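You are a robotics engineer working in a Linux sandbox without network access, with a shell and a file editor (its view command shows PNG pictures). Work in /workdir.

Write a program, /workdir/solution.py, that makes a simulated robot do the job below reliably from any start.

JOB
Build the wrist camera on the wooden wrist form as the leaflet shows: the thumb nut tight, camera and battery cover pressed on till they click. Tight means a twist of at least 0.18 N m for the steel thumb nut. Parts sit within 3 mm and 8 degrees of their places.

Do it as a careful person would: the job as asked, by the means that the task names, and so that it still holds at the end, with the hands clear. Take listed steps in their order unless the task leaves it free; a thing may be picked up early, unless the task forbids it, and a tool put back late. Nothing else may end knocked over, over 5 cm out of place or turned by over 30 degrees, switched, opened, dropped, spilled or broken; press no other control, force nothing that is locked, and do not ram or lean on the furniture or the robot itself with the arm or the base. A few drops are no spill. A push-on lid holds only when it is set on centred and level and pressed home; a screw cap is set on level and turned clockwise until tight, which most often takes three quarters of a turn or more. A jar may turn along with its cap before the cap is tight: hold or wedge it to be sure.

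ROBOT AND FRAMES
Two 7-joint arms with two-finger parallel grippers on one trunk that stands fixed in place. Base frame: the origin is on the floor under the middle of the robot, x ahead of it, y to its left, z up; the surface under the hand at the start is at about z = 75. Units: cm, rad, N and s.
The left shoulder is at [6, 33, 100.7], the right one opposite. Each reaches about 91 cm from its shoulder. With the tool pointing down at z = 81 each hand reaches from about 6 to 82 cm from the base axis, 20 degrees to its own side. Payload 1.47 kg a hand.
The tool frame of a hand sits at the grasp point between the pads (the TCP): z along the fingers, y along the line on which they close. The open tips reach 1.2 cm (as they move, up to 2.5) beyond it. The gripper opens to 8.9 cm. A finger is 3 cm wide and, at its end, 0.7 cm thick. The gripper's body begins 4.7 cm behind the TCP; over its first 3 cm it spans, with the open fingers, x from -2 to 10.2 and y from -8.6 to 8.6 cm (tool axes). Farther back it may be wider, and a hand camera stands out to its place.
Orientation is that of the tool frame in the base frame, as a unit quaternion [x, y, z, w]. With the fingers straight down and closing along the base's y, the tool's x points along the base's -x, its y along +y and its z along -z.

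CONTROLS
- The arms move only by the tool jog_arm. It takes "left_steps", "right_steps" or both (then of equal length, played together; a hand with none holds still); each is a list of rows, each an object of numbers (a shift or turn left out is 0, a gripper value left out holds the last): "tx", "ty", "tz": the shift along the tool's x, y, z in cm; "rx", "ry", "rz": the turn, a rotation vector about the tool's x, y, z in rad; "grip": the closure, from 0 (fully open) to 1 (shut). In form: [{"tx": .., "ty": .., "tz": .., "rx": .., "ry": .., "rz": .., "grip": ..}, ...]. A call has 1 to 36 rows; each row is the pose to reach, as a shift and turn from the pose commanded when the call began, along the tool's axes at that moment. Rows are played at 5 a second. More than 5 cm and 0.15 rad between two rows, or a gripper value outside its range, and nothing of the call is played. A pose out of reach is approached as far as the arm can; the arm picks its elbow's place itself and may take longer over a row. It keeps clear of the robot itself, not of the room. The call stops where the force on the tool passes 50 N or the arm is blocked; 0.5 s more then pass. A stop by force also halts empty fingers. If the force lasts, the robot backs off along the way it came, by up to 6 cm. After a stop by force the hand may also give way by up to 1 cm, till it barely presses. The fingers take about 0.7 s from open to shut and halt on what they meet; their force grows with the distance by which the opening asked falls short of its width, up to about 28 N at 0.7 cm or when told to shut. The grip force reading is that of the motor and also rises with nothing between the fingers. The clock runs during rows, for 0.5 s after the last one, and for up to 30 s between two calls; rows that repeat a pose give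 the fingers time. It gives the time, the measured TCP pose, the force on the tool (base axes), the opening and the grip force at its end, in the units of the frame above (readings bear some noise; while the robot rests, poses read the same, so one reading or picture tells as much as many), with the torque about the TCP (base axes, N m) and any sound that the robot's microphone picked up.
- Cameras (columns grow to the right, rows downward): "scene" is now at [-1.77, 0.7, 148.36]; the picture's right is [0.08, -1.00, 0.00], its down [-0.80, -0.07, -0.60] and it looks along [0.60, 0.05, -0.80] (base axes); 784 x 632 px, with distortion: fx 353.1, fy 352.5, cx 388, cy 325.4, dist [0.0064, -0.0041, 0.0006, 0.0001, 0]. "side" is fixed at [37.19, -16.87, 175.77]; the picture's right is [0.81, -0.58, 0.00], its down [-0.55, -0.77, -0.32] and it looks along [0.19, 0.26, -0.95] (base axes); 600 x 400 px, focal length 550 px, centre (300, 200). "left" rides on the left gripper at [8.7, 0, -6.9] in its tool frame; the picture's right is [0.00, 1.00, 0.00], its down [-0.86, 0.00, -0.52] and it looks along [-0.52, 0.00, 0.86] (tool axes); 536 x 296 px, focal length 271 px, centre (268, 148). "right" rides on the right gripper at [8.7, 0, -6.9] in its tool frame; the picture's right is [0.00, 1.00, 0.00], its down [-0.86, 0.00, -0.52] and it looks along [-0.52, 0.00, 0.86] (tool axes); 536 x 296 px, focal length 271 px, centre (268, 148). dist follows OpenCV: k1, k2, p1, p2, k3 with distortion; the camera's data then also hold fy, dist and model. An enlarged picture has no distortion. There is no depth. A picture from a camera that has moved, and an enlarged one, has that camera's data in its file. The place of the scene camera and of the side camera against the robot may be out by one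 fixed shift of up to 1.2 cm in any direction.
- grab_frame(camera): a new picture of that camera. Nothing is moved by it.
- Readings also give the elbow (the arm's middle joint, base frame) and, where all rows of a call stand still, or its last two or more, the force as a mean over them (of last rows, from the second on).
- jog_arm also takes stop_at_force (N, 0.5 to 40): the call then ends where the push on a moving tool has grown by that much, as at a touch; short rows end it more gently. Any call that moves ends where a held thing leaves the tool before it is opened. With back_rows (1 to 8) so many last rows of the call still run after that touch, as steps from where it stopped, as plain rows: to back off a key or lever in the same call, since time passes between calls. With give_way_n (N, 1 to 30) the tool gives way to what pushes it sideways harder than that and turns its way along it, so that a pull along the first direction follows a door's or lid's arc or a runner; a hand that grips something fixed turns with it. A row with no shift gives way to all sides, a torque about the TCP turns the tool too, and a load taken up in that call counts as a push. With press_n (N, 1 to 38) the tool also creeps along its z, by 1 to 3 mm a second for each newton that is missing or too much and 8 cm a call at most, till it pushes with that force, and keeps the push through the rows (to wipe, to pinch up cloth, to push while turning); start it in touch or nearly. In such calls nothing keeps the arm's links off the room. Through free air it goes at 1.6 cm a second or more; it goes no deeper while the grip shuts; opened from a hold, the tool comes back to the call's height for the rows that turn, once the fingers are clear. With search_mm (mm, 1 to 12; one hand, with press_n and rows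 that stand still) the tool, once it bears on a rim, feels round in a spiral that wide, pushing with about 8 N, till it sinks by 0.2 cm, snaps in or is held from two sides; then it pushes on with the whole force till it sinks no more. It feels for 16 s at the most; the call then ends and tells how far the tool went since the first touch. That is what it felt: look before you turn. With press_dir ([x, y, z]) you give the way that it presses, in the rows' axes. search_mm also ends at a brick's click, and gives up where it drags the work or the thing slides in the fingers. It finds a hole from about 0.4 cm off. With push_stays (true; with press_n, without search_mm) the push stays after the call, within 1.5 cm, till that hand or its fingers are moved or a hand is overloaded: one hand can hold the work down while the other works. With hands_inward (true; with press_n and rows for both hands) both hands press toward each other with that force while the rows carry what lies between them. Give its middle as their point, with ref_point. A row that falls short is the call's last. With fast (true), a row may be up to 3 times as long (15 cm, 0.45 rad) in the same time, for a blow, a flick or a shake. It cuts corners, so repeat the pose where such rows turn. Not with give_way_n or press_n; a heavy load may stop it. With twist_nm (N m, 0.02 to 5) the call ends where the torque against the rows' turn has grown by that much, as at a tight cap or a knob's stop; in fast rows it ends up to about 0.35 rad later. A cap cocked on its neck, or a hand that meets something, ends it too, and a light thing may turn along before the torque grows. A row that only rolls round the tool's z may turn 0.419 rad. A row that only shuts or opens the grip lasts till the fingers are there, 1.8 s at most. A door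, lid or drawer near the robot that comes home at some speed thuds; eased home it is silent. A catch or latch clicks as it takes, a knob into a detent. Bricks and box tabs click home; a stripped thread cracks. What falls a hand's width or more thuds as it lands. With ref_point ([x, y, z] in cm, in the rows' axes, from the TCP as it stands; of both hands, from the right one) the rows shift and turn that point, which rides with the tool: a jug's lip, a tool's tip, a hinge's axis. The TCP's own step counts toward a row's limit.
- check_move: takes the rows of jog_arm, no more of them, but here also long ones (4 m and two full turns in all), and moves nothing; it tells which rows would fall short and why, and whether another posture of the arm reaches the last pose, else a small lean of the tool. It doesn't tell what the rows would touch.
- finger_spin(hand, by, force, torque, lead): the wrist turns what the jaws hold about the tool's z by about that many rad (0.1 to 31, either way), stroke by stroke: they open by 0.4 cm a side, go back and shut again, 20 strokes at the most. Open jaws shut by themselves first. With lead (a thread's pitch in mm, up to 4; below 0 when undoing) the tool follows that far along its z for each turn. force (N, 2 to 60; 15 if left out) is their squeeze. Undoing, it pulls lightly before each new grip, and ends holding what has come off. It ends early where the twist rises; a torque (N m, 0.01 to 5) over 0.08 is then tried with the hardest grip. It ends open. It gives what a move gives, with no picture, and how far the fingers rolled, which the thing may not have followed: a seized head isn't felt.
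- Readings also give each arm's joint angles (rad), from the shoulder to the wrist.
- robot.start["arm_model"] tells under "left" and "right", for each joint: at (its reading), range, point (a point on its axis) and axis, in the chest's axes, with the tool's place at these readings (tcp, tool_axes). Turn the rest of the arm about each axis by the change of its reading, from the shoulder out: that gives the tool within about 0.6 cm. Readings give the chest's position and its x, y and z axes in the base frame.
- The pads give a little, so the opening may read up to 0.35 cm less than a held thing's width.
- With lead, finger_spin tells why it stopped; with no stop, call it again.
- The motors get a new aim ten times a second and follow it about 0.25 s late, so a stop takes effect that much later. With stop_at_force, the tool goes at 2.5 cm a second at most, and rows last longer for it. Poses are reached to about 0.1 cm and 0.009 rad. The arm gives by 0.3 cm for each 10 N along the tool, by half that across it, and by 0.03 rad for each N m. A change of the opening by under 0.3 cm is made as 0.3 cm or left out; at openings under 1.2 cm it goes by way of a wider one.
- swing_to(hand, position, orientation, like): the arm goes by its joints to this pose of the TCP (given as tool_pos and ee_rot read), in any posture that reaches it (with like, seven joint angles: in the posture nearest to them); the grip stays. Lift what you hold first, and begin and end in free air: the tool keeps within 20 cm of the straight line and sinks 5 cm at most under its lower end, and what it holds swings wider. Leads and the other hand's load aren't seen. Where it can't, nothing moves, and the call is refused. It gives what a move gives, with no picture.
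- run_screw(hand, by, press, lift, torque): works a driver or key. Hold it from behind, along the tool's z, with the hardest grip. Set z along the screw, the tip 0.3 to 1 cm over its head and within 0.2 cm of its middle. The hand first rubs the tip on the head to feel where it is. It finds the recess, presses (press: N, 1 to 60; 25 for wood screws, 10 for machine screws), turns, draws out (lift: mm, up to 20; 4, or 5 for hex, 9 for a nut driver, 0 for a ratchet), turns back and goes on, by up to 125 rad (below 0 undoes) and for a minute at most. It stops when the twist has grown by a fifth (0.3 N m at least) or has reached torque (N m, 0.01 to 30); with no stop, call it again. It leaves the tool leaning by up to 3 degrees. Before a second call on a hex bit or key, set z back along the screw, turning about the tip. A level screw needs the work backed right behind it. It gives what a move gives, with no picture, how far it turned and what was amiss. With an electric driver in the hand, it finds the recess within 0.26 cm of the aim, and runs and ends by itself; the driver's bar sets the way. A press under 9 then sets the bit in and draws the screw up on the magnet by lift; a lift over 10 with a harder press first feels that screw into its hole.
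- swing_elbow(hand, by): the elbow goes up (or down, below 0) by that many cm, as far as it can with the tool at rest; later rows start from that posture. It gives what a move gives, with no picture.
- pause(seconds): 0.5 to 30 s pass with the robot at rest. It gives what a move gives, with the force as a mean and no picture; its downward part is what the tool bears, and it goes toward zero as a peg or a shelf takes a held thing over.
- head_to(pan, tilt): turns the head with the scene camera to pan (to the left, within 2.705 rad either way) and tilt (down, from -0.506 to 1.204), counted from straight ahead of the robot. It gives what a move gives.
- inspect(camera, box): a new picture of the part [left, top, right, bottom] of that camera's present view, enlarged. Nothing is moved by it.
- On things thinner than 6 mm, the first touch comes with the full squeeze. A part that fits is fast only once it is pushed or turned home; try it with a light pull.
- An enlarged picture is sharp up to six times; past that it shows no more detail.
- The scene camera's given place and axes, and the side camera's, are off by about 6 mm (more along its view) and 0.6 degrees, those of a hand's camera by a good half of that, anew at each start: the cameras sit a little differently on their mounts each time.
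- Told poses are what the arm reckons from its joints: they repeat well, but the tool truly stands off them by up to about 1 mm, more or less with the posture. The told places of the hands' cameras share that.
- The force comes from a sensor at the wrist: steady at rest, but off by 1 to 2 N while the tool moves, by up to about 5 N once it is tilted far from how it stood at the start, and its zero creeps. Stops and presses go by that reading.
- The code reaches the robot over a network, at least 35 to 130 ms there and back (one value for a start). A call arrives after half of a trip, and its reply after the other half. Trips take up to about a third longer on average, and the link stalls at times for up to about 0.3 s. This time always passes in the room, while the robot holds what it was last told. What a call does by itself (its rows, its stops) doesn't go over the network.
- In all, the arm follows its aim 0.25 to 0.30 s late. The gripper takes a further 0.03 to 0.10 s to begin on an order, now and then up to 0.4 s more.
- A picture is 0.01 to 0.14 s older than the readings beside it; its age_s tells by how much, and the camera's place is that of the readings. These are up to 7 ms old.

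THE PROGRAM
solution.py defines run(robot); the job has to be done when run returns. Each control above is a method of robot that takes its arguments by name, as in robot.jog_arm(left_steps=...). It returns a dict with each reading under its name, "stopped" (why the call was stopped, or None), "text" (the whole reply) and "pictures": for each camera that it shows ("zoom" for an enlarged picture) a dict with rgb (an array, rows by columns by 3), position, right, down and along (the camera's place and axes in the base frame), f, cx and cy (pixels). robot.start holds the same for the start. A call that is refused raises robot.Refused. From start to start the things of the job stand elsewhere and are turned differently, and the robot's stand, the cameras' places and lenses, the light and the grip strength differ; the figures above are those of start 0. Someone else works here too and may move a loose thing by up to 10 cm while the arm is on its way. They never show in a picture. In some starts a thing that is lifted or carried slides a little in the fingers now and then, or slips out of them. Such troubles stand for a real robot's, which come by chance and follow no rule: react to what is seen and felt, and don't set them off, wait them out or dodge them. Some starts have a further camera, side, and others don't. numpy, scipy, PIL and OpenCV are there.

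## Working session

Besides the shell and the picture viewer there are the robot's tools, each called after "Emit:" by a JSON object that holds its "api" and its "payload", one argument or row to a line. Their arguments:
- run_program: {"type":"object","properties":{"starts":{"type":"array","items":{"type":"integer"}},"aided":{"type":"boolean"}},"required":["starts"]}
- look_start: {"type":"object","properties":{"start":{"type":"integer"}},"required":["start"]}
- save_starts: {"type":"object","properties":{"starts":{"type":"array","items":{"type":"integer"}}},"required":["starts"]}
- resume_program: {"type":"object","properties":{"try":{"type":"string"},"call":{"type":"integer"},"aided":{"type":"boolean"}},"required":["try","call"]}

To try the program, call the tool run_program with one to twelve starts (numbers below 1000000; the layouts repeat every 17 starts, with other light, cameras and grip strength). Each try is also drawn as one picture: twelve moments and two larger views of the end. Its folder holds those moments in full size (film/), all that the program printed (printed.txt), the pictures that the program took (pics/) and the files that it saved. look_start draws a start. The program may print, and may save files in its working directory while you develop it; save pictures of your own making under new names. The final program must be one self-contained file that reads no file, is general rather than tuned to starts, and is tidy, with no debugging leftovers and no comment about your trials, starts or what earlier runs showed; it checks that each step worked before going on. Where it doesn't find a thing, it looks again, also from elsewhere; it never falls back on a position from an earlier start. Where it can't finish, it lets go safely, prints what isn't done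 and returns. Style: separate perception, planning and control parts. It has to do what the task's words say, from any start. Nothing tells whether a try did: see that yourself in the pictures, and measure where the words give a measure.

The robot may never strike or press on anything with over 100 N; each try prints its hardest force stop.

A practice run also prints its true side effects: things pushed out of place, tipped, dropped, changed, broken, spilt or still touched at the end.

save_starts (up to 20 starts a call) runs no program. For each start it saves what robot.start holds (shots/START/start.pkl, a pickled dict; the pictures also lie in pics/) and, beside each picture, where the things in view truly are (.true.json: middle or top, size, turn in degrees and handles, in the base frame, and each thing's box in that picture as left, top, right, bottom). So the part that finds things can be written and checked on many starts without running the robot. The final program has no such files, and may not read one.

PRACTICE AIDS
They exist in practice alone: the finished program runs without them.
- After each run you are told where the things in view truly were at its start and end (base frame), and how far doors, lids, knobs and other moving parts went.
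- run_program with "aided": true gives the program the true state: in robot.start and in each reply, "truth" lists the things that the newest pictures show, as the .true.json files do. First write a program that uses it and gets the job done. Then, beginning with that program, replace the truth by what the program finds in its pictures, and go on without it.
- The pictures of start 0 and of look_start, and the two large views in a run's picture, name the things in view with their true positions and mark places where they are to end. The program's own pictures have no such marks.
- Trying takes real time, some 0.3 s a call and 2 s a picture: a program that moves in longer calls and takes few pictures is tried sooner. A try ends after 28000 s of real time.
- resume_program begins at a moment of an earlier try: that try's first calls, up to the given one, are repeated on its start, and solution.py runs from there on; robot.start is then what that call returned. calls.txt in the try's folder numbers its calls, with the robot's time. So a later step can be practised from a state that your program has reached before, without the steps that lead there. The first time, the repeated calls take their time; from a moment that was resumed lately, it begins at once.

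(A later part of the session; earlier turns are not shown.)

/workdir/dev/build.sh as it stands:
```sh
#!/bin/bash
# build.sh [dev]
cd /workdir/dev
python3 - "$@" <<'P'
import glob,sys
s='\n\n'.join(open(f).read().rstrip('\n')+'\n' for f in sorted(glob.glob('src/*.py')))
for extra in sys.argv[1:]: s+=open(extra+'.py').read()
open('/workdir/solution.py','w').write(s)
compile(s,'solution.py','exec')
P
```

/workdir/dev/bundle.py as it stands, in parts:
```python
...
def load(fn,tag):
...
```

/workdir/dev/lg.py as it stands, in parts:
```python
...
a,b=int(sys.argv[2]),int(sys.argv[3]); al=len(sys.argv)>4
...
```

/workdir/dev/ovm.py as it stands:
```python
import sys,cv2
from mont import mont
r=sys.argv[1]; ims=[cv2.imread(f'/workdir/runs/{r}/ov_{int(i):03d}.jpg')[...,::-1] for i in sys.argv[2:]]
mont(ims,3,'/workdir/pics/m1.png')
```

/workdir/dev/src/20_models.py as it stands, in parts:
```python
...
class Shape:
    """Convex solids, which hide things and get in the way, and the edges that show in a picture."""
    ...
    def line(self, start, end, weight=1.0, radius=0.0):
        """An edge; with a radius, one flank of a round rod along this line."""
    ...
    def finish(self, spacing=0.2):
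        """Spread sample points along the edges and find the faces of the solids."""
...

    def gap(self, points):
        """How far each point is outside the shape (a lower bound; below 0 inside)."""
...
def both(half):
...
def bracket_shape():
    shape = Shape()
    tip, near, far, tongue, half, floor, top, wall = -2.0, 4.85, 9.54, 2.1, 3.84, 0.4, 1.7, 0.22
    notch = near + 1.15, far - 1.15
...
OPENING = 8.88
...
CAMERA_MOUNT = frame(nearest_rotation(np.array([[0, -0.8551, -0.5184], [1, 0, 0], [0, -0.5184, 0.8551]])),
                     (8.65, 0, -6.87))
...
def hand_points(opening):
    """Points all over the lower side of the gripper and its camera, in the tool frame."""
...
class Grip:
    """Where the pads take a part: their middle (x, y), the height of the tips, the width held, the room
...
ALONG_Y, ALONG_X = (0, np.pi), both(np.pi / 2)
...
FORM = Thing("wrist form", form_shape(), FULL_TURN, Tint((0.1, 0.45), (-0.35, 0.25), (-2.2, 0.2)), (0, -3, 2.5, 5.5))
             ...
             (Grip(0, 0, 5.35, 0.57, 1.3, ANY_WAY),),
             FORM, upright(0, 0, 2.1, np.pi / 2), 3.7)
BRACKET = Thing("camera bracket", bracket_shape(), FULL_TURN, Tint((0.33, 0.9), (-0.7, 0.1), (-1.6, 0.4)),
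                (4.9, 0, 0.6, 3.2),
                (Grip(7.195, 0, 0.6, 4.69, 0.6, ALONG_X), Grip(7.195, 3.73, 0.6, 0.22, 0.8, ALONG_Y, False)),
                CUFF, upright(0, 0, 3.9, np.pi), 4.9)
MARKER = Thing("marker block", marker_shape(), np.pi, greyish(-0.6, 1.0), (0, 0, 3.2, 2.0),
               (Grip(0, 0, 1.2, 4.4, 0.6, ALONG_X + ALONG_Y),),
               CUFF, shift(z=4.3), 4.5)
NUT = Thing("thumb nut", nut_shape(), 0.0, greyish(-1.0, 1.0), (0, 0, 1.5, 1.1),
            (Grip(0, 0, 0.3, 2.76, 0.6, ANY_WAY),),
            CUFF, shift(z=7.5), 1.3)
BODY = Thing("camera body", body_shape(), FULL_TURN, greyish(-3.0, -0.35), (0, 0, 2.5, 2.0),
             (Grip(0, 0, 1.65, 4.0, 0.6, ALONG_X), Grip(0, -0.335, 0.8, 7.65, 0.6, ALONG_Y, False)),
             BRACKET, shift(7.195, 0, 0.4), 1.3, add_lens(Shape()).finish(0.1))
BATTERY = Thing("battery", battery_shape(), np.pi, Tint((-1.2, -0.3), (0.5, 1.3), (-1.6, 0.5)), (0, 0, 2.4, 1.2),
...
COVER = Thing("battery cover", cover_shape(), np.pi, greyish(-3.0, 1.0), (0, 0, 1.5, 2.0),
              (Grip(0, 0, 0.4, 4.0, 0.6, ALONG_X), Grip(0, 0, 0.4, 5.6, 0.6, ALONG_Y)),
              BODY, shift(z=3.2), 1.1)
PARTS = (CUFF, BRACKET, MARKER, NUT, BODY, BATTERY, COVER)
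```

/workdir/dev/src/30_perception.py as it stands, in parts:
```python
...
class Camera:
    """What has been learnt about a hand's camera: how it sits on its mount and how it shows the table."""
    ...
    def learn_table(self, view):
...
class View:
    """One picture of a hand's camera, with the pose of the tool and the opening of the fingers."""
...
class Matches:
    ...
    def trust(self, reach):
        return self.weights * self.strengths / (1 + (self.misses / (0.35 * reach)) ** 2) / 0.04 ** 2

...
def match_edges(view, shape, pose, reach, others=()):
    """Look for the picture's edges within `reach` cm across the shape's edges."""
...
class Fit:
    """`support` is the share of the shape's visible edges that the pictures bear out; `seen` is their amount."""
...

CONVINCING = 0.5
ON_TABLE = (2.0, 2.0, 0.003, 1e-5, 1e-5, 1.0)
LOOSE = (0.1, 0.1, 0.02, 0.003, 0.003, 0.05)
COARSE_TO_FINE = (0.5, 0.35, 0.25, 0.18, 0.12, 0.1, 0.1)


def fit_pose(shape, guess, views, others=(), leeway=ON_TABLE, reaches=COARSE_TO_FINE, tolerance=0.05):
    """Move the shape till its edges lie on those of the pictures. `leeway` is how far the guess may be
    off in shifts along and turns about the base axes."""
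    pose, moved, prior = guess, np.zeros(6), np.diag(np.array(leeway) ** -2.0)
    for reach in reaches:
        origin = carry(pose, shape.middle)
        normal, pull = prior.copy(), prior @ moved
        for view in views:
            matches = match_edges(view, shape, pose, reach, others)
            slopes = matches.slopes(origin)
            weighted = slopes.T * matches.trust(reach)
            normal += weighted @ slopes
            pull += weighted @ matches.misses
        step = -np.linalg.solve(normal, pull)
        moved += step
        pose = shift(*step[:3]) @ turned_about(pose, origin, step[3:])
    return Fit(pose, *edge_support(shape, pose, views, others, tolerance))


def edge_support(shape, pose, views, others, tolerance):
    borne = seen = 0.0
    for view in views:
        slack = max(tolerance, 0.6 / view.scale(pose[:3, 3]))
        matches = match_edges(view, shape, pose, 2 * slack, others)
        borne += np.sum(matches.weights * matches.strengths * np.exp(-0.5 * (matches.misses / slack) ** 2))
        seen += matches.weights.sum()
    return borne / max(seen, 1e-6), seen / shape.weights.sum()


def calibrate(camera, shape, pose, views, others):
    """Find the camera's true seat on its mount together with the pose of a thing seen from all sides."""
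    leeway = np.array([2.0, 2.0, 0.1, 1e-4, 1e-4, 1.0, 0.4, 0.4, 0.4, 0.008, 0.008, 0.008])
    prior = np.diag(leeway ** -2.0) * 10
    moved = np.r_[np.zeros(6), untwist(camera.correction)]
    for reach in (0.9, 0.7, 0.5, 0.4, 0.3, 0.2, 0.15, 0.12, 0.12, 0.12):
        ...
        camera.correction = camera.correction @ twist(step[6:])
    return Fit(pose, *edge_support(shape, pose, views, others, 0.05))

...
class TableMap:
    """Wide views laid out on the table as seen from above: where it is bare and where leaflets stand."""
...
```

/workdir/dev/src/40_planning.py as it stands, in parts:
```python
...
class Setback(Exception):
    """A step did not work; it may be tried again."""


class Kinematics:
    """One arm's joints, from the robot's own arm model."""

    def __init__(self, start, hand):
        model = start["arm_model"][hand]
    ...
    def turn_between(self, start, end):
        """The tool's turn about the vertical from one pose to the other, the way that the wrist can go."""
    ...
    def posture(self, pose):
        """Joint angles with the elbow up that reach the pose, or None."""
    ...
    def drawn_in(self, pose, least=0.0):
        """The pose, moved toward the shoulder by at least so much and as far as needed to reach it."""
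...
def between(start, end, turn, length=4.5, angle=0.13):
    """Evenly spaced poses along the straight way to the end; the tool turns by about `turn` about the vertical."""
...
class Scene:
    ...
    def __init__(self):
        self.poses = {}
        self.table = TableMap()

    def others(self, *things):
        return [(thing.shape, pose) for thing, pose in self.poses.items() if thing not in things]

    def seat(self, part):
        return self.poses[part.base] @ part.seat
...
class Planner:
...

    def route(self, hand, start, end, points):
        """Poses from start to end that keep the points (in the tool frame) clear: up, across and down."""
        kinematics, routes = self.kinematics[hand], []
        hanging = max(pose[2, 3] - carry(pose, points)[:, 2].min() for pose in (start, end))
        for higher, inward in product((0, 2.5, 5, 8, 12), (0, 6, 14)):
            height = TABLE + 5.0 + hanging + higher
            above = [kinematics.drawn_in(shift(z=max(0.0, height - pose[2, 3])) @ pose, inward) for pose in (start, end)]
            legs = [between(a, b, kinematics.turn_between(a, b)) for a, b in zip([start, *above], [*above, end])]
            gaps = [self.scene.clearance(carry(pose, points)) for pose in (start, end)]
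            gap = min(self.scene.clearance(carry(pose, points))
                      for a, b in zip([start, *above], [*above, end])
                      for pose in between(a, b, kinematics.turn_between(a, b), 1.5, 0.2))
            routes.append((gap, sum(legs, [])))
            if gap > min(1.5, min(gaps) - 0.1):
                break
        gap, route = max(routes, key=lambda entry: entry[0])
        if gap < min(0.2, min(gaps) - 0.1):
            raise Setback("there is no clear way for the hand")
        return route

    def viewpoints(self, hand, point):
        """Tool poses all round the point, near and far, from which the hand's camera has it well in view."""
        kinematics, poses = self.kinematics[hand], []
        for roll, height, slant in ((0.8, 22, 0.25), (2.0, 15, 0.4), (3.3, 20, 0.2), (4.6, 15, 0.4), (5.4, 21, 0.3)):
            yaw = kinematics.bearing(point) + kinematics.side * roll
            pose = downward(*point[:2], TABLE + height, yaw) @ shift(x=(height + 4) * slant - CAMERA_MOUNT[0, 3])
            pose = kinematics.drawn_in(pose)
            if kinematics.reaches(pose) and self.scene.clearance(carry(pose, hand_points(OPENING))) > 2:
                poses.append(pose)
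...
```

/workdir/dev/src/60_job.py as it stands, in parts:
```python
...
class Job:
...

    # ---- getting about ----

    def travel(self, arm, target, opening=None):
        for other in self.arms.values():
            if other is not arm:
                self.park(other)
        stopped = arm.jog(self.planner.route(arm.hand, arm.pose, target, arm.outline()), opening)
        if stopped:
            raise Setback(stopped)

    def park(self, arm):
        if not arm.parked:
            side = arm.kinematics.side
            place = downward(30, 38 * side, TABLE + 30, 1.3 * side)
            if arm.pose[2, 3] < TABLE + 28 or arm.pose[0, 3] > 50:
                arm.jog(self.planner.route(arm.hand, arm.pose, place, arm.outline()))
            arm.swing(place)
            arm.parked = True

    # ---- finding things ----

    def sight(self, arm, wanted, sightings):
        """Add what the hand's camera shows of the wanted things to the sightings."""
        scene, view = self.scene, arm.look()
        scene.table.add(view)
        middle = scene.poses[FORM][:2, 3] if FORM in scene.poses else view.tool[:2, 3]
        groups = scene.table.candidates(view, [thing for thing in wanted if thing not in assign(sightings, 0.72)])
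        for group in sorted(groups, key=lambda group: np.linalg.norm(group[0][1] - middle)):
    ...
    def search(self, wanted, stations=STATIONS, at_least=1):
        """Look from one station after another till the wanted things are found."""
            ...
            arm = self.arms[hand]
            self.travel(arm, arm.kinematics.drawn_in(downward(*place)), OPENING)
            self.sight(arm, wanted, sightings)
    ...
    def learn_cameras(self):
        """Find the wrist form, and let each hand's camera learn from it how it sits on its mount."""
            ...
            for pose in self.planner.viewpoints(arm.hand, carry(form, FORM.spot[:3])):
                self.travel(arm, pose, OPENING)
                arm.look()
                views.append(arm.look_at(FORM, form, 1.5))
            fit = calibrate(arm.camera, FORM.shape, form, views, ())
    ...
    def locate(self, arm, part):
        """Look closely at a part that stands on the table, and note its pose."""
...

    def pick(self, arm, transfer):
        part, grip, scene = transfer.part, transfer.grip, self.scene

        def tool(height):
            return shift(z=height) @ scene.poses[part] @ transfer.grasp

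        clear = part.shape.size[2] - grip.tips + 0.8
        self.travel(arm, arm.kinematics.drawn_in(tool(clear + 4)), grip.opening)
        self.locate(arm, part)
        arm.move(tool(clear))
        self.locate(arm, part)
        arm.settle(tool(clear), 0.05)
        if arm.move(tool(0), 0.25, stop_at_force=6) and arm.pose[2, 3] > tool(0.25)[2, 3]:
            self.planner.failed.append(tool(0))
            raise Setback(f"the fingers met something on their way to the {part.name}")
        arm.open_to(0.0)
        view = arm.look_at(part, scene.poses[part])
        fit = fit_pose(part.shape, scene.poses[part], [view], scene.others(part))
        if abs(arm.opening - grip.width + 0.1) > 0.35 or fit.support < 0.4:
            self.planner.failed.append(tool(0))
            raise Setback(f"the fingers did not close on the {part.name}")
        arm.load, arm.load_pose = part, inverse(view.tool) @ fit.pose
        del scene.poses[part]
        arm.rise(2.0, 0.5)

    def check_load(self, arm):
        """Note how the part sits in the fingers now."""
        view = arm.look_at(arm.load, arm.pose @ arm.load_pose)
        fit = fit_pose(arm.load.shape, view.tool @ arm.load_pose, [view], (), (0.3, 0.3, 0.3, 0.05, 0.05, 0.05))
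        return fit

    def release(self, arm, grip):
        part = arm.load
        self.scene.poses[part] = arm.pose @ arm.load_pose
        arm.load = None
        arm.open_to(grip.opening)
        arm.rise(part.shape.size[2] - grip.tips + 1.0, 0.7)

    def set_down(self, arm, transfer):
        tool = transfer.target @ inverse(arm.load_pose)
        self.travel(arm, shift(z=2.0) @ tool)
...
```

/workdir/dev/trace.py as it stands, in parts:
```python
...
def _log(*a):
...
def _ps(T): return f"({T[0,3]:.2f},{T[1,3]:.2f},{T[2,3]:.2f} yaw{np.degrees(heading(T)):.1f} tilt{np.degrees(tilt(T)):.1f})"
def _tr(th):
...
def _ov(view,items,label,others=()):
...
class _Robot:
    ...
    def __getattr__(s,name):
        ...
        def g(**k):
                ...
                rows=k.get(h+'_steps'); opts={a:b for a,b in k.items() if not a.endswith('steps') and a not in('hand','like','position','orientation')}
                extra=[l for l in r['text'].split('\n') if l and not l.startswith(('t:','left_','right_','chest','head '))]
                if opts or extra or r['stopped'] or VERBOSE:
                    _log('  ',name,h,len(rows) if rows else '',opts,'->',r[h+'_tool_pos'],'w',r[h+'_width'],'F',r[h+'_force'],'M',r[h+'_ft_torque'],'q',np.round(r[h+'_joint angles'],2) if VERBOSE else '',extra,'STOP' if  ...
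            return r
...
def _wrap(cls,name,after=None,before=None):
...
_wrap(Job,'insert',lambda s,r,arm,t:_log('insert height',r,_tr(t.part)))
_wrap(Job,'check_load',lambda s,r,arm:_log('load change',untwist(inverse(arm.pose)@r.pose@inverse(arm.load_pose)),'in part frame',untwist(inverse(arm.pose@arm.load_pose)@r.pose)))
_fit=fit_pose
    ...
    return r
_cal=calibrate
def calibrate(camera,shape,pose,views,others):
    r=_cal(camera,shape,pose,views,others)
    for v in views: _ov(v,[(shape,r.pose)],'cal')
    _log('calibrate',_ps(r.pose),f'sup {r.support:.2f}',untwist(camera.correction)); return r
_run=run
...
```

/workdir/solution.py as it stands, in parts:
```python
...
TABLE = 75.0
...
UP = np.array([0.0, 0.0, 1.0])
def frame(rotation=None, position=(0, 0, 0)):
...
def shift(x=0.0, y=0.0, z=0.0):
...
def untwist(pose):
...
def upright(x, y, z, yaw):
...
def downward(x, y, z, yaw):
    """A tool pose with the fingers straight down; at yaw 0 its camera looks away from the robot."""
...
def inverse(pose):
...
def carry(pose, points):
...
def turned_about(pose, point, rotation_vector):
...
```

```bash
cd /workdir/dev
python3 - <<'E'
import re
p='src/20_models.py'; s=open(p).read()
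s=s.replace('''    def gap(self, points):''','''    def include(self, other, pose):
        self.solids += [carry(pose, solid) for solid in other.solids]
        self.lines += [np.r_[carry(pose, line[:3]), carry(pose, line[3:6]), line[6:]] for line in other.lines]

    def gap(self, points):''')
s=s.replace('-2.0, 4.85, 9.54, 2.1, 3.84, 0.4, 1.7, 0.22','-2.0, 4.85, 9.54, 2.1, 3.84, 0.5, 1.7, 0.2')
s=s.replace('upright(0, 0, 2.1, np.pi / 2), 3.7)','upright(0, 0, 2.17, np.pi / 2), 3.6)').replace('CUFF, upright(0, 0, 3.9, np.pi), 4.9)','CUFF, upright(0, 0, 4.0, np.pi), 4.8)')
s=s.replace('CUFF, shift(z=4.3), 4.5)','CUFF, shift(z=4.5), 4.3)').replace('CUFF, shift(z=7.5), 1.3)','CUFF, shift(z=7.7), 1.1)').replace('shift(7.195, 0, 0.4), 1.3,','shift(7.195, 0, 0.5), 1.2,')
s=s.replace('Grip(7.195, 0, 0.6, 4.69, 0.6, ALONG_X), Grip(7.195, 3.73, 0.6, 0.22, 0.8, ALONG_Y, False)','Grip(7.195, 0, 0.65, 4.69, 0.6, ALONG_X), Grip(7.195, 3.74, 0.65, 0.2, 0.8, ALONG_Y, False)')
s=s.replace('Grip(0, 0, 1.65, 4.0, 0.6, ALONG_X)','Grip(0, 0, 1.6, 4.0, 0.6, ALONG_X)')
open(p,'w').write(s)

p='src/30_perception.py'; s=open(p).read()
s=s.replace('(0.35 * reach)) ** 2) / 0.04 ** 2','(0.35 * reach)) ** 2) / 0.12 ** 2')
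s=s.replace('prior = np.diag(leeway ** -2.0) * 10','prior = np.diag(leeway ** -2.0)')
a=s.index('CONVINCING = 0.5'); b=s.index('def edge_support')
s=s[:a]+'''CONVINCING = 0.5
FIXED = 1e-5
ON_TABLE = (2.0, 2.0, 0.01, FIXED, FIXED, 1.0)
COARSE_TO_FINE = (0.5, 0.35, 0.25, 0.18, 0.12, 0.1, 0.1)
FINE = (0.2, 0.15, 0.1, 0.1)


def fit_pose(shape, guess, views, others=(), leeway=ON_TABLE, reaches=COARSE_TO_FINE, axes=np.eye(3)):
    """Move the shape till its edges lie on those of the pictures. `leeway` is how far the guess may be
    off in shifts along and turns about the axes."""
    axes = np.kron(np.eye(2), axes)
    pose, moved, prior = guess, np.zeros(6), axes @ np.diag(np.array(leeway) ** -2.0) @ axes.T
    for reach in reaches:
        origin = carry(pose, shape.middle)
        normal, pull = prior.copy(), prior @ moved
        for view in views:
            matches = match_edges(view, shape, pose, reach, others)
            slopes = matches.slopes(origin)
            weighted = slopes.T * matches.trust(reach)
            normal += weighted @ slopes
            pull += weighted @ matches.misses
        step = -np.linalg.solve(normal, pull)
        moved += step
        pose = shift(*step[:3]) @ turned_about(pose, origin, step[3:])
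    return Fit(pose, *edge_support(shape, pose, views, others))


def fit_assembly(poses, views, others):
    """Refit the form and the parts on it: first as one piece, then each part in its own level plane."""
    whole, back = Shape(), inverse(poses[FORM])
    for thing, pose in poses.items():
        whole.include(thing.shape, back @ pose)
    fit = fit_pose(whole.finish(), poses[FORM], views, others, (0.2, 0.2, 0.08, FIXED, FIXED, 0.01), (0.3, *FINE))
    poses = {thing: fit.pose @ back @ pose for thing, pose in poses.items()}
    fits = {FORM: fit}
    for part in list(poses)[1:]:
        around = [(thing.shape, pose) for thing, pose in poses.items() if thing is not part]
        fits[part] = fit_pose(part.shape, poses[part], views, [*around, *others],
                              (0.05, 0.05, FIXED, FIXED, FIXED, 0.02), FINE)
    return fits


def fit_held(shape, guess, view):
    """The pose of a thing between the pads. It may have slid and turned in their plane since the guess."""
    axes, middle = view.tool[:3, :3], carry(guess, shape.middle)
    kept = fit_pose(shape, guess, [view], (), (0.04, 0.04, 0.04, 0.01, 0.01, 0.03), FINE[1:], axes)
    trials = []
    for across, down, turn in product((0, -0.3, 0.3, -0.6, 0.6), (0, 0.35, 0.7), (0, -0.08, 0.08)):
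        pose = shift(*axes @ (across, 0, down)) @ turned_about(guess, middle, axes[:, 1] * turn)
        trials.append(fit_pose(shape, pose, [view], (), (0.3, 0.02, 0.3, 0.005, 0.05, 0.02), (0.3, 0.2, 0.15), axes))
    best = max(trials, key=lambda fit: fit.support)
    slid = fit_pose(shape, best.pose, [view], (), (0.3, 0.04, 0.3, 0.01, 0.05, 0.03), FINE[1:], axes)
    return slid if slid.support > kept.support + 0.03 else kept


'''+s[b:]
s=s.replace('def edge_support(shape, pose, views, others, tolerance):','def edge_support(shape, pose, views, others, tolerance=0.05):').replace('return Fit(pose, *edge_support(shape, pose, views, others, 0.05))','return Fit(pose, *edge_support(shape, pose, views, others))')
open(p,'w').write(s)

p='src/40_planning.py'; s=open(p).read()
s=s.replace('''        self.poses = {}
        self.table = TableMap()
''','''        self.poses = {}
        self.fitted = []
        self.table = TableMap()
''')
s=s.replace('''    def seat(self, part):''','''    def assembly(self):
        return {thing: self.poses[thing] for thing in (FORM, *self.fitted)}

    def seat(self, part):''')
a=s.index('    def route(self'); b=s.index('    def viewpoints')
s=s[:a]+'''    def route(self, hand, start, end, points):
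        """Poses from start to end that keep the points (in the tool frame) clear: up, across and down."""
        kinematics, routes = self.kinematics[hand], []
        hanging = max(pose[2, 3] - carry(pose, points)[:, 2].min() for pose in (start, end))

        def gap(pose):
            near_an_end = min(np.abs(untwist(inverse(pose) @ other)) @ (1, 1, 1, 10, 10, 10) for other in (start, end))
            return self.scene.clearance(carry(pose, points)) + max(0.0, 1.5 - near_an_end / 2)

        for higher, inward in product((0, 2.5, 5, 8, 12), (0, 6, 14)):
            height = TABLE + 5.0 + hanging + higher
            above = [kinematics.drawn_in(shift(z=max(0.0, height - pose[2, 3])) @ pose, inward) for pose in (start, end)]
            legs = [(a, b, kinematics.turn_between(a, b)) for a, b in zip([start, *above], [*above, end])]
            routes.append((min(gap(pose) for leg in legs for pose in between(*leg, 1.5, 0.2)), legs))
            if routes[-1][0] > 1.2:
                break
        clearance, legs = max(routes, key=lambda entry: entry[0])
        if clearance < 0.2:
            raise Setback("there is no clear way for the hand")
        return [pose for leg in legs if not np.allclose(*leg[:2]) for pose in between(*leg)]

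    def aloft(self, hand, pose):
        """A pose of the upright tool high above the table and well short of the leaflets, near the given one."""
        kinematics = self.kinematics[hand]
        high = downward(*pose[:2, 3], max(pose[2, 3], TABLE + 27), tool_heading(pose))
        return kinematics.drawn_in(high, max(0.0, np.linalg.norm((high[:3, 3] - kinematics.shoulder)[:2]) - 56))

'''+s[b:]
open(p,'w').write(s)
E
cat > src/50_control.py <<'E'
# ======================================================================================
# Control: one arm's moves, gripper and camera.
# ======================================================================================

class Arm:
    AXES = ("tx", "ty", "tz", "rx", "ry", "rz")

    def __init__(self, robot, hand):
        self.robot, self.hand = robot, hand
        self.kinematics = Kinematics(robot.start, hand)
        self.camera = Camera()
        self.offset = np.zeros(3)
        self.load = self.load_pose = None
        self.parked = self.clicked = False
        self.note(robot.start)

    def note(self, reply):
        self.reply = reply
        rotation = Rotation.from_quat(reply[f"{self.hand}_ee_rot"]).as_matrix()
        self.pose = frame(rotation, reply[f"{self.hand}_tool_pos"] + self.offset)
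        self.opening = reply[f"{self.hand}_width"]
        self.clicked |= any(sound in str(reply.get("heard")) for sound in ("snap", "click"))

    def call(self, control, **arguments):
        """Use one of the robot's controls. Returns why it stopped early, or None."""
        self.parked = False
        try:
            self.note(getattr(self.robot, control)(**arguments))
        except self.robot.Refused as refusal:
            raise Setback(f"the robot refused a move ({refusal})") from refusal
        stopped = self.reply["stopped"]
        if self.load and (self.opening < 0.08 or "left the tool" in (stopped or "")):
            part, self.load = self.load, None
            raise Dropped(f"the {part.name} slipped out of the fingers")
        return stopped

    def outline(self):
        """Points of the hand and of what it holds, in the tool frame."""
        points = hand_points(round(self.opening, 1))
        return np.r_[points, carry(self.load_pose, self.load.shape.points)] if self.load else points

    def jog(self, poses, opening=None, **options):
        for first in range(0, len(poses), 20):
            back = inverse(self.pose)
            rows = [dict(zip(self.AXES, untwist(back @ pose).tolist())) for pose in poses[first:first + 20]]
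            if opening is not None:
                rows[0]["grip"] = 1 - opening / OPENING
            stopped = self.call("jog_arm", **{f"{self.hand}_steps": rows}, **options)
            if stopped:
                return stopped
        return None

    def follow(self, poses, opening=None):
        """Go through the poses in free air."""
        stopped = self.jog(poses, opening)
        if stopped:
            raise Setback(f"the {self.hand} arm was {stopped}")

    def move(self, target, step=2.0):
        """Go straight to a pose close by, in rows of this length."""
        self.follow(between(self.pose, target, 0.0, step, 0.1))

    def rise(self, height, step=1.0):
        self.move(self.kinematics.drawn_in(shift(z=height) @ self.pose), step)

    def lower(self, target, step, force):
        """Go down to the pose till the hand bears on something; tells whether it did. A small sideways error
        is mostly the arm's scatter, so only half of it is made up for."""
        aside = (self.pose[:3, 3] - target[:3, 3]) * (1, 1, 0)
        start = frame(target[:3, :3], self.pose[:3, 3] - aside * (0.5 if np.linalg.norm(aside) < 0.12 else 1.0))
        end = shift(z=target[2, 3] - start[2, 3]) @ start
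        return bool(self.jog(between(start, end, 0.0, step), stop_at_force=force))

    def press(self, force, seconds=2.4):
        down = self.pose[:3, :3].T @ -UP
        self.jog([self.pose] * round(seconds * 5), press_n=force, press_dir=down.tolist())

    def open_to(self, opening):
        self.jog([self.pose], opening)

    def swing(self, pose):
        """Go to the pose by the joints, and end with the elbow up."""
        stopped = self.call("swing_to", hand=self.hand, position=pose[:3, 3].tolist(),
                            orientation=Rotation.from_matrix(pose[:3, :3]).as_quat().tolist(),
                            like=self.kinematics.posture(pose).tolist())
        if stopped:
            raise Setback(f"the {self.hand} arm was {stopped}")

    def spin(self, angle, torque, lead):
        """Turn what the fingers hold clockwise; tells whether the twist rose to the torque."""
        return "torque" in (self.call("finger_spin", hand=self.hand, by=angle, force=15, torque=torque, lead=lead) or "")

    def view(self, picture):
        """The picture as a view. The camera's told place gives the tool's pose more finely than its reading."""
        view = View(picture, self.camera, self.opening)
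        self.offset = view.tool[:3, 3] - self.reply[f"{self.hand}_tool_pos"]
        self.pose = view.tool
        return view

    def look(self):
        view = self.view(self.robot.grab_frame(camera=self.hand)["pictures"][self.hand])
        if self.camera.table_colour is None:
            self.camera.learn_table(view)
        return view

    def zoom(self, points, margin):
        """An enlarged view of the points and of so many cm around them."""
        wide = self.robot.start["pictures"][self.hand]
        size = np.array(wide["rgb"].shape[1::-1])
        local = carry(inverse(self.pose @ CAMERA_MOUNT @ self.camera.correction), points)
        depths = local[:, 2:].clip(3)
        pixels = (wide["cx"], wide["cy"]) + wide["f"] * local[:, :2] / depths
        border = wide["f"] * margin / depths
        low, high = (pixels - border).min(0).clip(0, size), (pixels + border).max(0).clip(0, size)
        half = np.clip(np.max((high - low) / size), 0.2, 1.0) * size / 2
        middle = np.clip((low + high) / 2, half, size - half)
        box = np.r_[middle - half, middle + half].round().astype(int).tolist()
        return self.view(self.robot.inspect(camera=self.hand, box=box)["pictures"]["zoom"])

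    def look_at(self, thing, pose, margin=0.8):
        view = self.zoom(carry(pose, thing.shape.corners), margin)
        if self.load not in (None, thing):
            view.blockers.append((self.load.shape, view.tool @ self.load_pose))
        return view
E
python3 - <<'E'
p='/workdir/dev/src/40_planning.py'; s=open(p).read()
s=s.replace('''    """A step did not work; it may be tried again."""

''','''    """A step did not work; it may be tried again."""


class Dropped(Setback):
    """What a hand held has slipped out of it."""

''',1); open(p,'w').write(s)
p='/workdir/dev/src/60_job.py'; s=open(p).read()
a=s.index('    # ---- getting about ----'); b=s.index('    # ---- finding things ----')
s=s[:a]+'''    # ---- getting about ----

    def travel(self, arm, target, opening=None):
        arm.follow(self.planner.route(arm.hand, arm.pose, target, arm.outline()), opening)

    def fly(self, arm, target):
        """Take the empty hand to a pose aloft."""
        high = self.planner.aloft(arm.hand, arm.pose)
        if np.linalg.norm(high[:3, 3] - arm.pose[:3, 3]) > 2:
            self.travel(arm, high)
        arm.swing(target)

    def park(self, arm):
        if not arm.parked:
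            side = arm.kinematics.side
            self.fly(arm, downward(30, 38 * side, TABLE + 30, 1.3 * side))
            arm.parked = True

    def send(self, arm, target, opening):
        """Take the empty hand to any pose, with the other one out of its way."""
        for other in self.arms.values():
            if other is not arm:
                self.park(other)
        self.fly(arm, self.planner.aloft(arm.hand, target))
        self.travel(arm, target, opening)

'''+s[b:]
s=s.replace("self.travel(arm, arm.kinematics.drawn_in(downward(*place)), OPENING)","self.send(arm, arm.kinematics.drawn_in(downward(*place)), OPENING)")
s=s.replace('''                self.travel(arm, pose, OPENING)
                arm.look()
''','''                (self.travel if views else self.send)(arm, pose, OPENING)
''')
a=s.index('    def pick(self')
s=s[:a]+'''    def pick(self, arm, transfer):
        part, grip, scene = transfer.part, transfer.grip, self.scene

        def tool(height):
            return shift(z=height) @ scene.poses[part] @ transfer.grasp

        clear = part.shape.size[2] - grip.tips + 0.8
        self.send(arm, arm.kinematics.drawn_in(tool(clear + 4)), grip.opening)
        self.locate(arm, part)
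        arm.move(tool(clear))
        self.locate(arm, part)
        if arm.lower(tool(0), 0.25, 6) and arm.pose[2, 3] > tool(0.25)[2, 3]:
            self.planner.failed.append(tool(0))
            raise Setback(f"the fingers met something on their way to the {part.name}")
        arm.open_to(0.0)
        view = arm.look_at(part, scene.poses[part])
        fit = fit_pose(part.shape, scene.poses[part], [view], scene.others(part))
        if abs(arm.opening - grip.width + 0.1) > 0.35 or fit.support < 0.4:
            self.planner.failed.append(tool(0))
            raise Setback(f"the fingers did not close on the {part.name}")
        arm.load, arm.load_pose = part, inverse(view.tool) @ fit.pose
        del scene.poses[part]
        arm.rise(2.0, 0.5)

    def check_load(self, arm):
        """Note how the part sits in the fingers now."""
        view = arm.look_at(arm.load, arm.pose @ arm.load_pose, 1.2)
        fit = fit_held(arm.load.shape, view.tool @ arm.load_pose, view)
        arm.load_pose = inverse(view.tool) @ fit.pose

    def release(self, arm, grip):
        part = arm.load
        self.scene.poses[part] = arm.pose @ arm.load_pose
        arm.load = None
        arm.open_to(grip.opening)
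        arm.rise(part.shape.size[2] - grip.tips + 1.0, 0.7)

    def set_down(self, arm, transfer):
        self.travel(arm, shift(z=2.5) @ transfer.target @ inverse(arm.load_pose))
        self.check_load(arm)
        arm.lower(shift(z=-0.5) @ transfer.target @ inverse(arm.load_pose), 0.15, 4)
        self.release(arm, transfer.grip)

    # ---- fitting a part ----

    def measure(self, views):
        """Note where this hand sees the form and the parts on it."""
        assembly = self.scene.assembly()
        fits = fit_assembly(assembly, views, self.scene.others(*assembly))
        if fits[FORM].support < 0.35:
            raise Setback("the work on the form does not look as expected")
        self.scene.poses.update({thing: fit.pose for thing, fit in fits.items()})
        return fits

    def insert(self, arm, transfer):
        part, scene = transfer.part, self.scene

        def tool(height):
            return shift(z=height) @ part.like(scene.seat(part), transfer.target) @ inverse(arm.load_pose)

        views = []
        aside = [arm.kinematics.drawn_in(tool(part.entry + 2.5) @ shift(y=y)) for y in both(6.0)]
        aside = [pose for pose in aside if scene.clearance(carry(pose, arm.outline())) > 1.0]
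        aside.sort(key=lambda pose: np.linalg.norm(pose[:3, 3] - arm.pose[:3, 3]))
        for pose in aside + [arm.kinematics.drawn_in(tool(part.entry + 2.5))]:
            self.travel(arm, pose)
            self.check_load(arm)
            views.append(arm.look_at(part.base, scene.poses[part.base], 1.5))
        self.measure(views)
        arm.move(tool(part.entry + 1.1), 0.7)
        arm.look()
        arm.lower(tool(part.entry + 0.45), 0.2, 5)
        self.check_load(arm)
        arm.lower(tool(-0.3), 0.12, 5)
        arm.look()
        return arm.pose[2, 3] - tool(0)[2, 3]

    def fit(self, arm, transfer):
        part, scene = transfer.part, self.scene
        arm.clicked = False
        height = self.insert(arm, transfer)
        if part is NUT:
            arm.load = None
            for _ in range(4):
                if arm.spin(31, 0.3, 1.0):
                    break
            arm.load = part
        if part in (BODY, COVER):
            arm.press(25)
        self.release(arm, transfer.grip)
        scene.poses[part] = scene.seat(part)
        scene.fitted.append(part)
        views = []
        for y in both(4.0):
            self.travel(arm, arm.kinematics.drawn_in(shift(z=part.shape.size[2] + 1.5) @ scene.poses[part] @ transfer.grasp @ shift(y=y) if False else shift(z=part.shape.size[2] + 2.5) @ transfer.target @ transfer.grasp @ shift(y=y)), OPENING)
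            views.append(arm.look_at(part, scene.poses[part], 1.5))
        self.measure(views)

    def let_go(self, arm):
        arm.load = None
        arm.open_to(min(OPENING, arm.opening + 1.2))
        arm.rise(4.0)

    def build(self, part):
        for _ in range(8):
            if part not in self.scene.poses:
                self.search([part])
            if part not in self.scene.poses:
                raise Setback(f"the {part.name} is nowhere to be seen")
            transfer = self.planner.transfer(part)
            arm = self.arms[transfer.hand]
            try:
                self.pick(arm, transfer)
                if transfer.onto_seat:
                    self.fit(arm, transfer)
                    return
                self.set_down(arm, transfer)
            except Setback as setback:
                print(f"Trying again: {setback}.")
                self.let_go(arm)
        raise Setback(f"the {part.name} would not go on")

    def work(self):
        for arm in self.arms.values():
            self.park(arm)
        self.learn_cameras()
        self.search(PARTS, at_least=4)
        for part in PARTS:
            self.build(part)
            self.done.append(part)
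        for arm in self.arms.values():
            self.park(arm)


def run(robot):
    job = Job(robot)
    try:
        job.work()
    except Setback as setback:
        print(f"Stopped: {setback}.")
'''
s=s.replace("shift(z=part.shape.size[2] + 1.5) @ scene.poses[part] @ transfer.grasp @ shift(y=y) if False else ","")
open(p,'w').write(s)

p='/workdir/dev/trace.py'; s=open(p).read()
a=s.index("_wrap(Job,'check_load'"); b=s.index('_cal=calibrate')
s=s[:a]+'''_DUMP=[]
def _vd(v): return dict(rgb=cv2.imencode('.png',v.rgb)[1],f=v.focal,c=v.centre,told=v.told,corr=v.camera.correction,tc=v.camera.table_colour,op=v._op,load=[(_nm(sh),T) for sh,T in v.blockers[1:]])
_vi=View.__init__
def _vinit(s,p,c,o): _vi(s,p,c,o); s._op=o
View.__init__=_vinit
def _nm(shape): return next((t.name for t in (FORM,*PARTS) if t.shape is shape),'?')
def _dump(kind,views,**k):
    with open('dump.pkl','ab') as f: _pickle.dump(dict(kind=kind,n=_STATE['n'],views=[_vd(v) for v in views],truth={t.name:v for t,v in _TRUTH.items()},**k),f)
_fit=fit_pose
def fit_pose(shape,guess,views,others=(),*a,**k):
    r=_fit(shape,guess,views,others,*a,**k)
    import sys
    who=sys._getframe(1).f_code.co_name
    if who not in('recognise','fit_held','fit_assembly','<listcomp>','<genexpr>'):
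        th=next((t for t in (FORM,*PARTS) if t.shape is shape),None); nm=th.name if th else '?'
        i=_ov(views[-1],[(shape,r.pose)],f'{who} {nm} {r.support:.2f}',others)
        _log(f'fit[{who}] ov{i}',nm,_ps(r.pose),f'sup {r.support:.2f} seen {r.seen:.2f} moved',untwist(inverse(guess)@r.pose),_tr(th))
        _dump(who,views,name=nm,pose=r.pose,others=[(_nm(sh),T) for sh,T in others])
    return r
_fh=fit_held
def fit_held(shape,guess,view,*a,**k):
    r=_fh(shape,guess,view,*a,**k); th=next(t for t in PARTS if t.shape is shape)
    i=_ov(view,[(shape,r.pose)],f'held {th.name} {r.support:.2f}'); b=inverse(view.tool)
    d=np.r_[carry(b@r.pose,shape.middle)-carry(b@guess,shape.middle),untwist(b@r.pose@inverse(b@guess))[3:]]
    _log(f'held ov{i}',th.name,_ps(r.pose),f'sup {r.support:.2f} slid',d,'SLID' if np.abs(d*[1,1,1,3,3,3]).max()>.12 else '',_tr(th))
    _dump('held',[view],name=th.name,guess=guess,pose=r.pose); return r
_fa=fit_assembly
def fit_assembly(poses,views,others):
    r=_fa(poses,views,others); allp=[(t.shape,f.pose) for t,f in r.items()]
    i=[_ov(v,allp,'assembly',allp+list(others)) for v in views]; F=inverse(r[FORM].pose)
    _log(f'assembly ov{i}',_ps(r[FORM].pose),f'{r[FORM].support:.2f}',' | '.join(f"{t.name.split()[-1]} {(F@f.pose)[:2,3]} {np.degrees(heading(F@f.pose)):.1f} s{f.support:.2f}/{f.seen:.1f}" for t,f in r.items() if t is not FORM))
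    _dump('assembly',views,poses={t.name:f.pose for t,f in r.items()},guess={t.name:p for t,p in poses.items()},others=[(_nm(sh),T) for sh,T in others]); return r
'''+s[b:]
s=s.replace("    for v in views: _ov(v,[(shape,r.pose)],'cal')\n","    _dump('cal',views,pose=r.pose)\n")
s=s.replace("""extra=[l for l in r['text'].split('\\n') if l and not l.startswith(('t:','left_','right_','chest','head '))]""","""extra=[l for l in r['text'].split('\\n') if l and not l.startswith(('t:','left_','right_','chest','head ','left joints','right joints'))]""").replace(",{a:r[a] for a in r if a not in s.start and a not in('truth',)})",")")
open(p,'w').write(s)
E
sed -i "s/l=re.sub(r'STOP \\\\{.\*','STOP',l).replace('\[\]  {}','')/l=l.replace(' [] ',' ')/" lg.py; ./build.sh trace
```

```text
(no output)
```

Emit:
{"api": "run_program", "payload": {
  "starts": [1,2,3,7],
  "aided": true
}}

```text
start 1: the program ran to its end; ended at 566 s after 340 calls; force stops 0; side effects: none; picture: runs/013_start1/film.png
truly, at the start (base frame, cm): wrist cuff middle [40.0, 14.6, 79.4], turned -58.0 degrees; camera bracket middle [67.2, 31.0, 75.8], turned -96.0 degrees; marker block middle [50.3, 29.0, 76.6], turned -104.0 degrees; camera battery middle [65.0, 9.5, 76.3], turned 51.0 degrees; steel thumb nut middle [61.4, -15.4, 75.7], turned 74.0 degrees; camera body middle [39.9, -18.2, 76.7], turned -122.0 degrees; battery cover middle [50.8, -11.9, 75.8], turned -140.0 degrees; charging box lid middle [62.5, -39.5, 76.7], turned 0.0 degrees
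truly, at the end (base frame, cm): wrist cuff middle [58.5, 2.0, 81.6], turned 91.0 degrees; camera bracket middle [58.7, -1.8, 82.0], turned -87.0 degrees; marker block middle [58.5, 2.0, 83.3], turned -87.0 degrees; camera battery middle [58.9, -5.2, 84.6], turned -87.0 degrees; steel thumb nut middle [58.5, 2.0, 85.6], turned -80.0 degrees; camera body middle [58.5, -5.2, 83.4], turned -87.0 degrees; battery cover middle [58.9, -5.2, 85.7], turned 93.0 degrees; drive card middle [40.0, 57.3, 77.1], turned 0.0 degrees; cooler fan middle [28.5, 60.0, 75.6], turned -100.0 degrees; memory stick middle [40.0, 60.9, 77.4], turned -90.0 degrees; card holder middle [40.0, 63.5, 76.0], turned -90.0 degrees; black thumb nut middle [50.0, 58.5, 75.7], turned 90.0 degrees; heat sink middle [28.5, 70.0, 76.0], turned -84.0 degrees; charging box lid middle [62.5, -39.5, 76.7], turned 0.0 degrees
Trying again: the thumb nut is no longer where it was.

start 2: the program ran to its end; ended at 622 s after 336 calls; force stops 0; side effects: none; picture: runs/013_start2/film.png
truly, at the start (base frame, cm): wrist cuff middle [69.2, 22.0, 79.4], turned -29.0 degrees; camera bracket middle [74.5, 7.0, 75.8], turned -81.0 degrees; marker block middle [70.2, 37.5, 76.6], turned -148.0 degrees; camera battery middle [48.3, 19.7, 76.3], turned -65.0 degrees; steel thumb nut middle [51.3, -11.0, 75.7], turned -169.0 degrees; camera body middle [61.4, -8.4, 76.7], turned -118.0 degrees; battery cover middle [63.9, -23.9, 75.8], turned -44.0 degrees
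truly, at the end (base frame, cm): wrist cuff middle [63.5, 7.0, 81.6], turned 91.0 degrees; camera bracket middle [63.6, 3.2, 82.0], turned -88.0 degrees; marker block middle [63.6, 7.0, 83.3], turned -88.0 degrees; camera battery middle [63.8, -0.2, 84.6], turned 92.0 degrees; steel thumb nut middle [63.5, 7.0, 85.6], turned -142.0 degrees; camera body middle [63.4, -0.2, 83.4], turned -88.0 degrees; battery cover middle [63.7, -0.2, 85.7], turned 92.0 degrees; drive card middle [45.0, 62.3, 77.1], turned 0.0 degrees; cooler fan middle [33.5, 65.0, 75.6], turned -100.0 degrees; memory stick middle [45.0, 65.9, 77.4], turned -90.0 degrees; card holder middle [45.0, 68.5, 76.0], turned -90.0 degrees

start 3: the program ran to its end; ended at 65 s after 48 calls; force stops 0; side effects: none; picture: runs/013_start3/film.png
truly, at the start (base frame, cm): wrist cuff middle [71.9, 6.1, 79.4], turned -178.0 degrees; camera bracket middle [77.5, 22.8, 75.8], turned 39.0 degrees; marker block middle [65.2, 21.5, 76.6], turned -171.0 degrees; camera battery middle [51.3, -14.7, 76.3], turned 160.0 degrees; steel thumb nut middle [55.3, -4.0, 75.7], turned -117.0 degrees; camera body middle [75.9, -11.7, 76.7], turned -108.0 degrees; battery cover middle [70.7, -24.6, 75.8], turned -146.0 degrees; memory stick middle [45.0, 55.9, 77.4], turned -90.0 degrees; heat sink middle [33.5, 65.0, 76.0], turned -84.0 degrees; cooler fan middle [33.5, 55.0, 75.6], turned -100.0 degrees; drive card middle [45.0, 52.3, 77.1], turned 0.0 degrees; card holder middle [45.0, 58.5, 76.0], turned -90.0 degrees; black thumb nut middle [55.0, 53.5, 75.7], turned 90.0 degrees; main board middle [36.5, 80.0, 77.5], turned -90.0 degrees; black thumb nut middle [60.5, 53.5, 75.7], turned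 90.0 degrees; computer chassis middle [53.5, 80.0, 79.3], turned -90.0 degrees
truly, at the end (base frame, cm): wrist cuff middle [71.9, 6.1, 79.4], turned -178.0 degrees; camera bracket middle [77.5, 22.8, 75.8], turned 39.0 degrees; marker block middle [65.2, 21.5, 76.6], turned -171.0 degrees; camera battery middle [51.3, -14.7, 76.3], turned 160.0 degrees; steel thumb nut middle [55.3, -4.0, 75.7], turned -117.0 degrees; camera body middle [75.9, -11.7, 76.7], turned -108.0 degrees; battery cover middle [70.7, -24.6, 75.8], turned -146.0 degrees; cooler fan middle [33.5, 55.0, 75.6], turned -100.0 degrees; drive card middle [45.0, 52.3, 77.1], turned 0.0 degrees; memory stick middle [45.0, 55.9, 77.4], turned -90.0 degrees; card holder middle [45.0, 58.5, 76.0], turned -90.0 degrees; heat sink middle [33.5, 65.0, 76.0], turned -84.0 degrees; black thumb nut middle [55.0, 53.5, 75.7], turned 90.0 degrees
Stopped: the wrist form is nowhere to be seen.

start 7: the program ran to its end; ended at 605 s after 357 calls; force stops 0; side effects: none; picture: runs/013_start7/film.png
truly, at the start (base frame, cm): wrist cuff middle [52.0, -1.3, 79.4], turned -90.0 degrees; camera bracket middle [55.4, 13.1, 75.8], turned 160.0 degrees; marker block middle [66.1, 21.4, 76.6], turned 177.0 degrees; camera battery middle [59.4, -16.8, 76.3], turned -141.0 degrees; steel thumb nut middle [57.9, -1.2, 75.7], turned -30.0 degrees; camera body middle [75.5, 13.2, 76.7], turned -1.0 degrees; battery cover middle [58.7, -24.4, 75.8], turned 122.0 degrees; charging box lid middle [72.5, -39.5, 76.7], turned 0.0 degrees; charging box middle [67.0, -62.0, 79.1], turned -90.0 degrees
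truly, at the end (base frame, cm): wrist cuff middle [68.5, 2.0, 81.6], turned 91.0 degrees; camera bracket middle [68.8, -1.8, 82.0], turned -86.0 degrees; marker block middle [68.6, 2.0, 83.3], turned -88.0 degrees; camera battery middle [69.1, -5.2, 84.6], turned 93.0 degrees; steel thumb nut middle [68.5, 2.0, 85.6], turned -180.0 degrees; camera body middle [68.7, -5.2, 83.4], turned -87.0 degrees; battery cover middle [69.0, -5.2, 85.7], turned 93.0 degrees; cooler fan middle [38.5, 60.0, 75.6], turned -100.0 degrees; drive card middle [50.0, 57.3, 77.1], turned 0.0 degrees; memory stick middle [50.0, 60.9, 77.4], turned -90.0 degrees; card holder middle [50.0, 63.5, 76.0], turned -90.0 degrees; heat sink middle [38.5, 70.0, 76.0], turned -84.0 degrees
Trying again: the camera body slipped out of the fingers.
```

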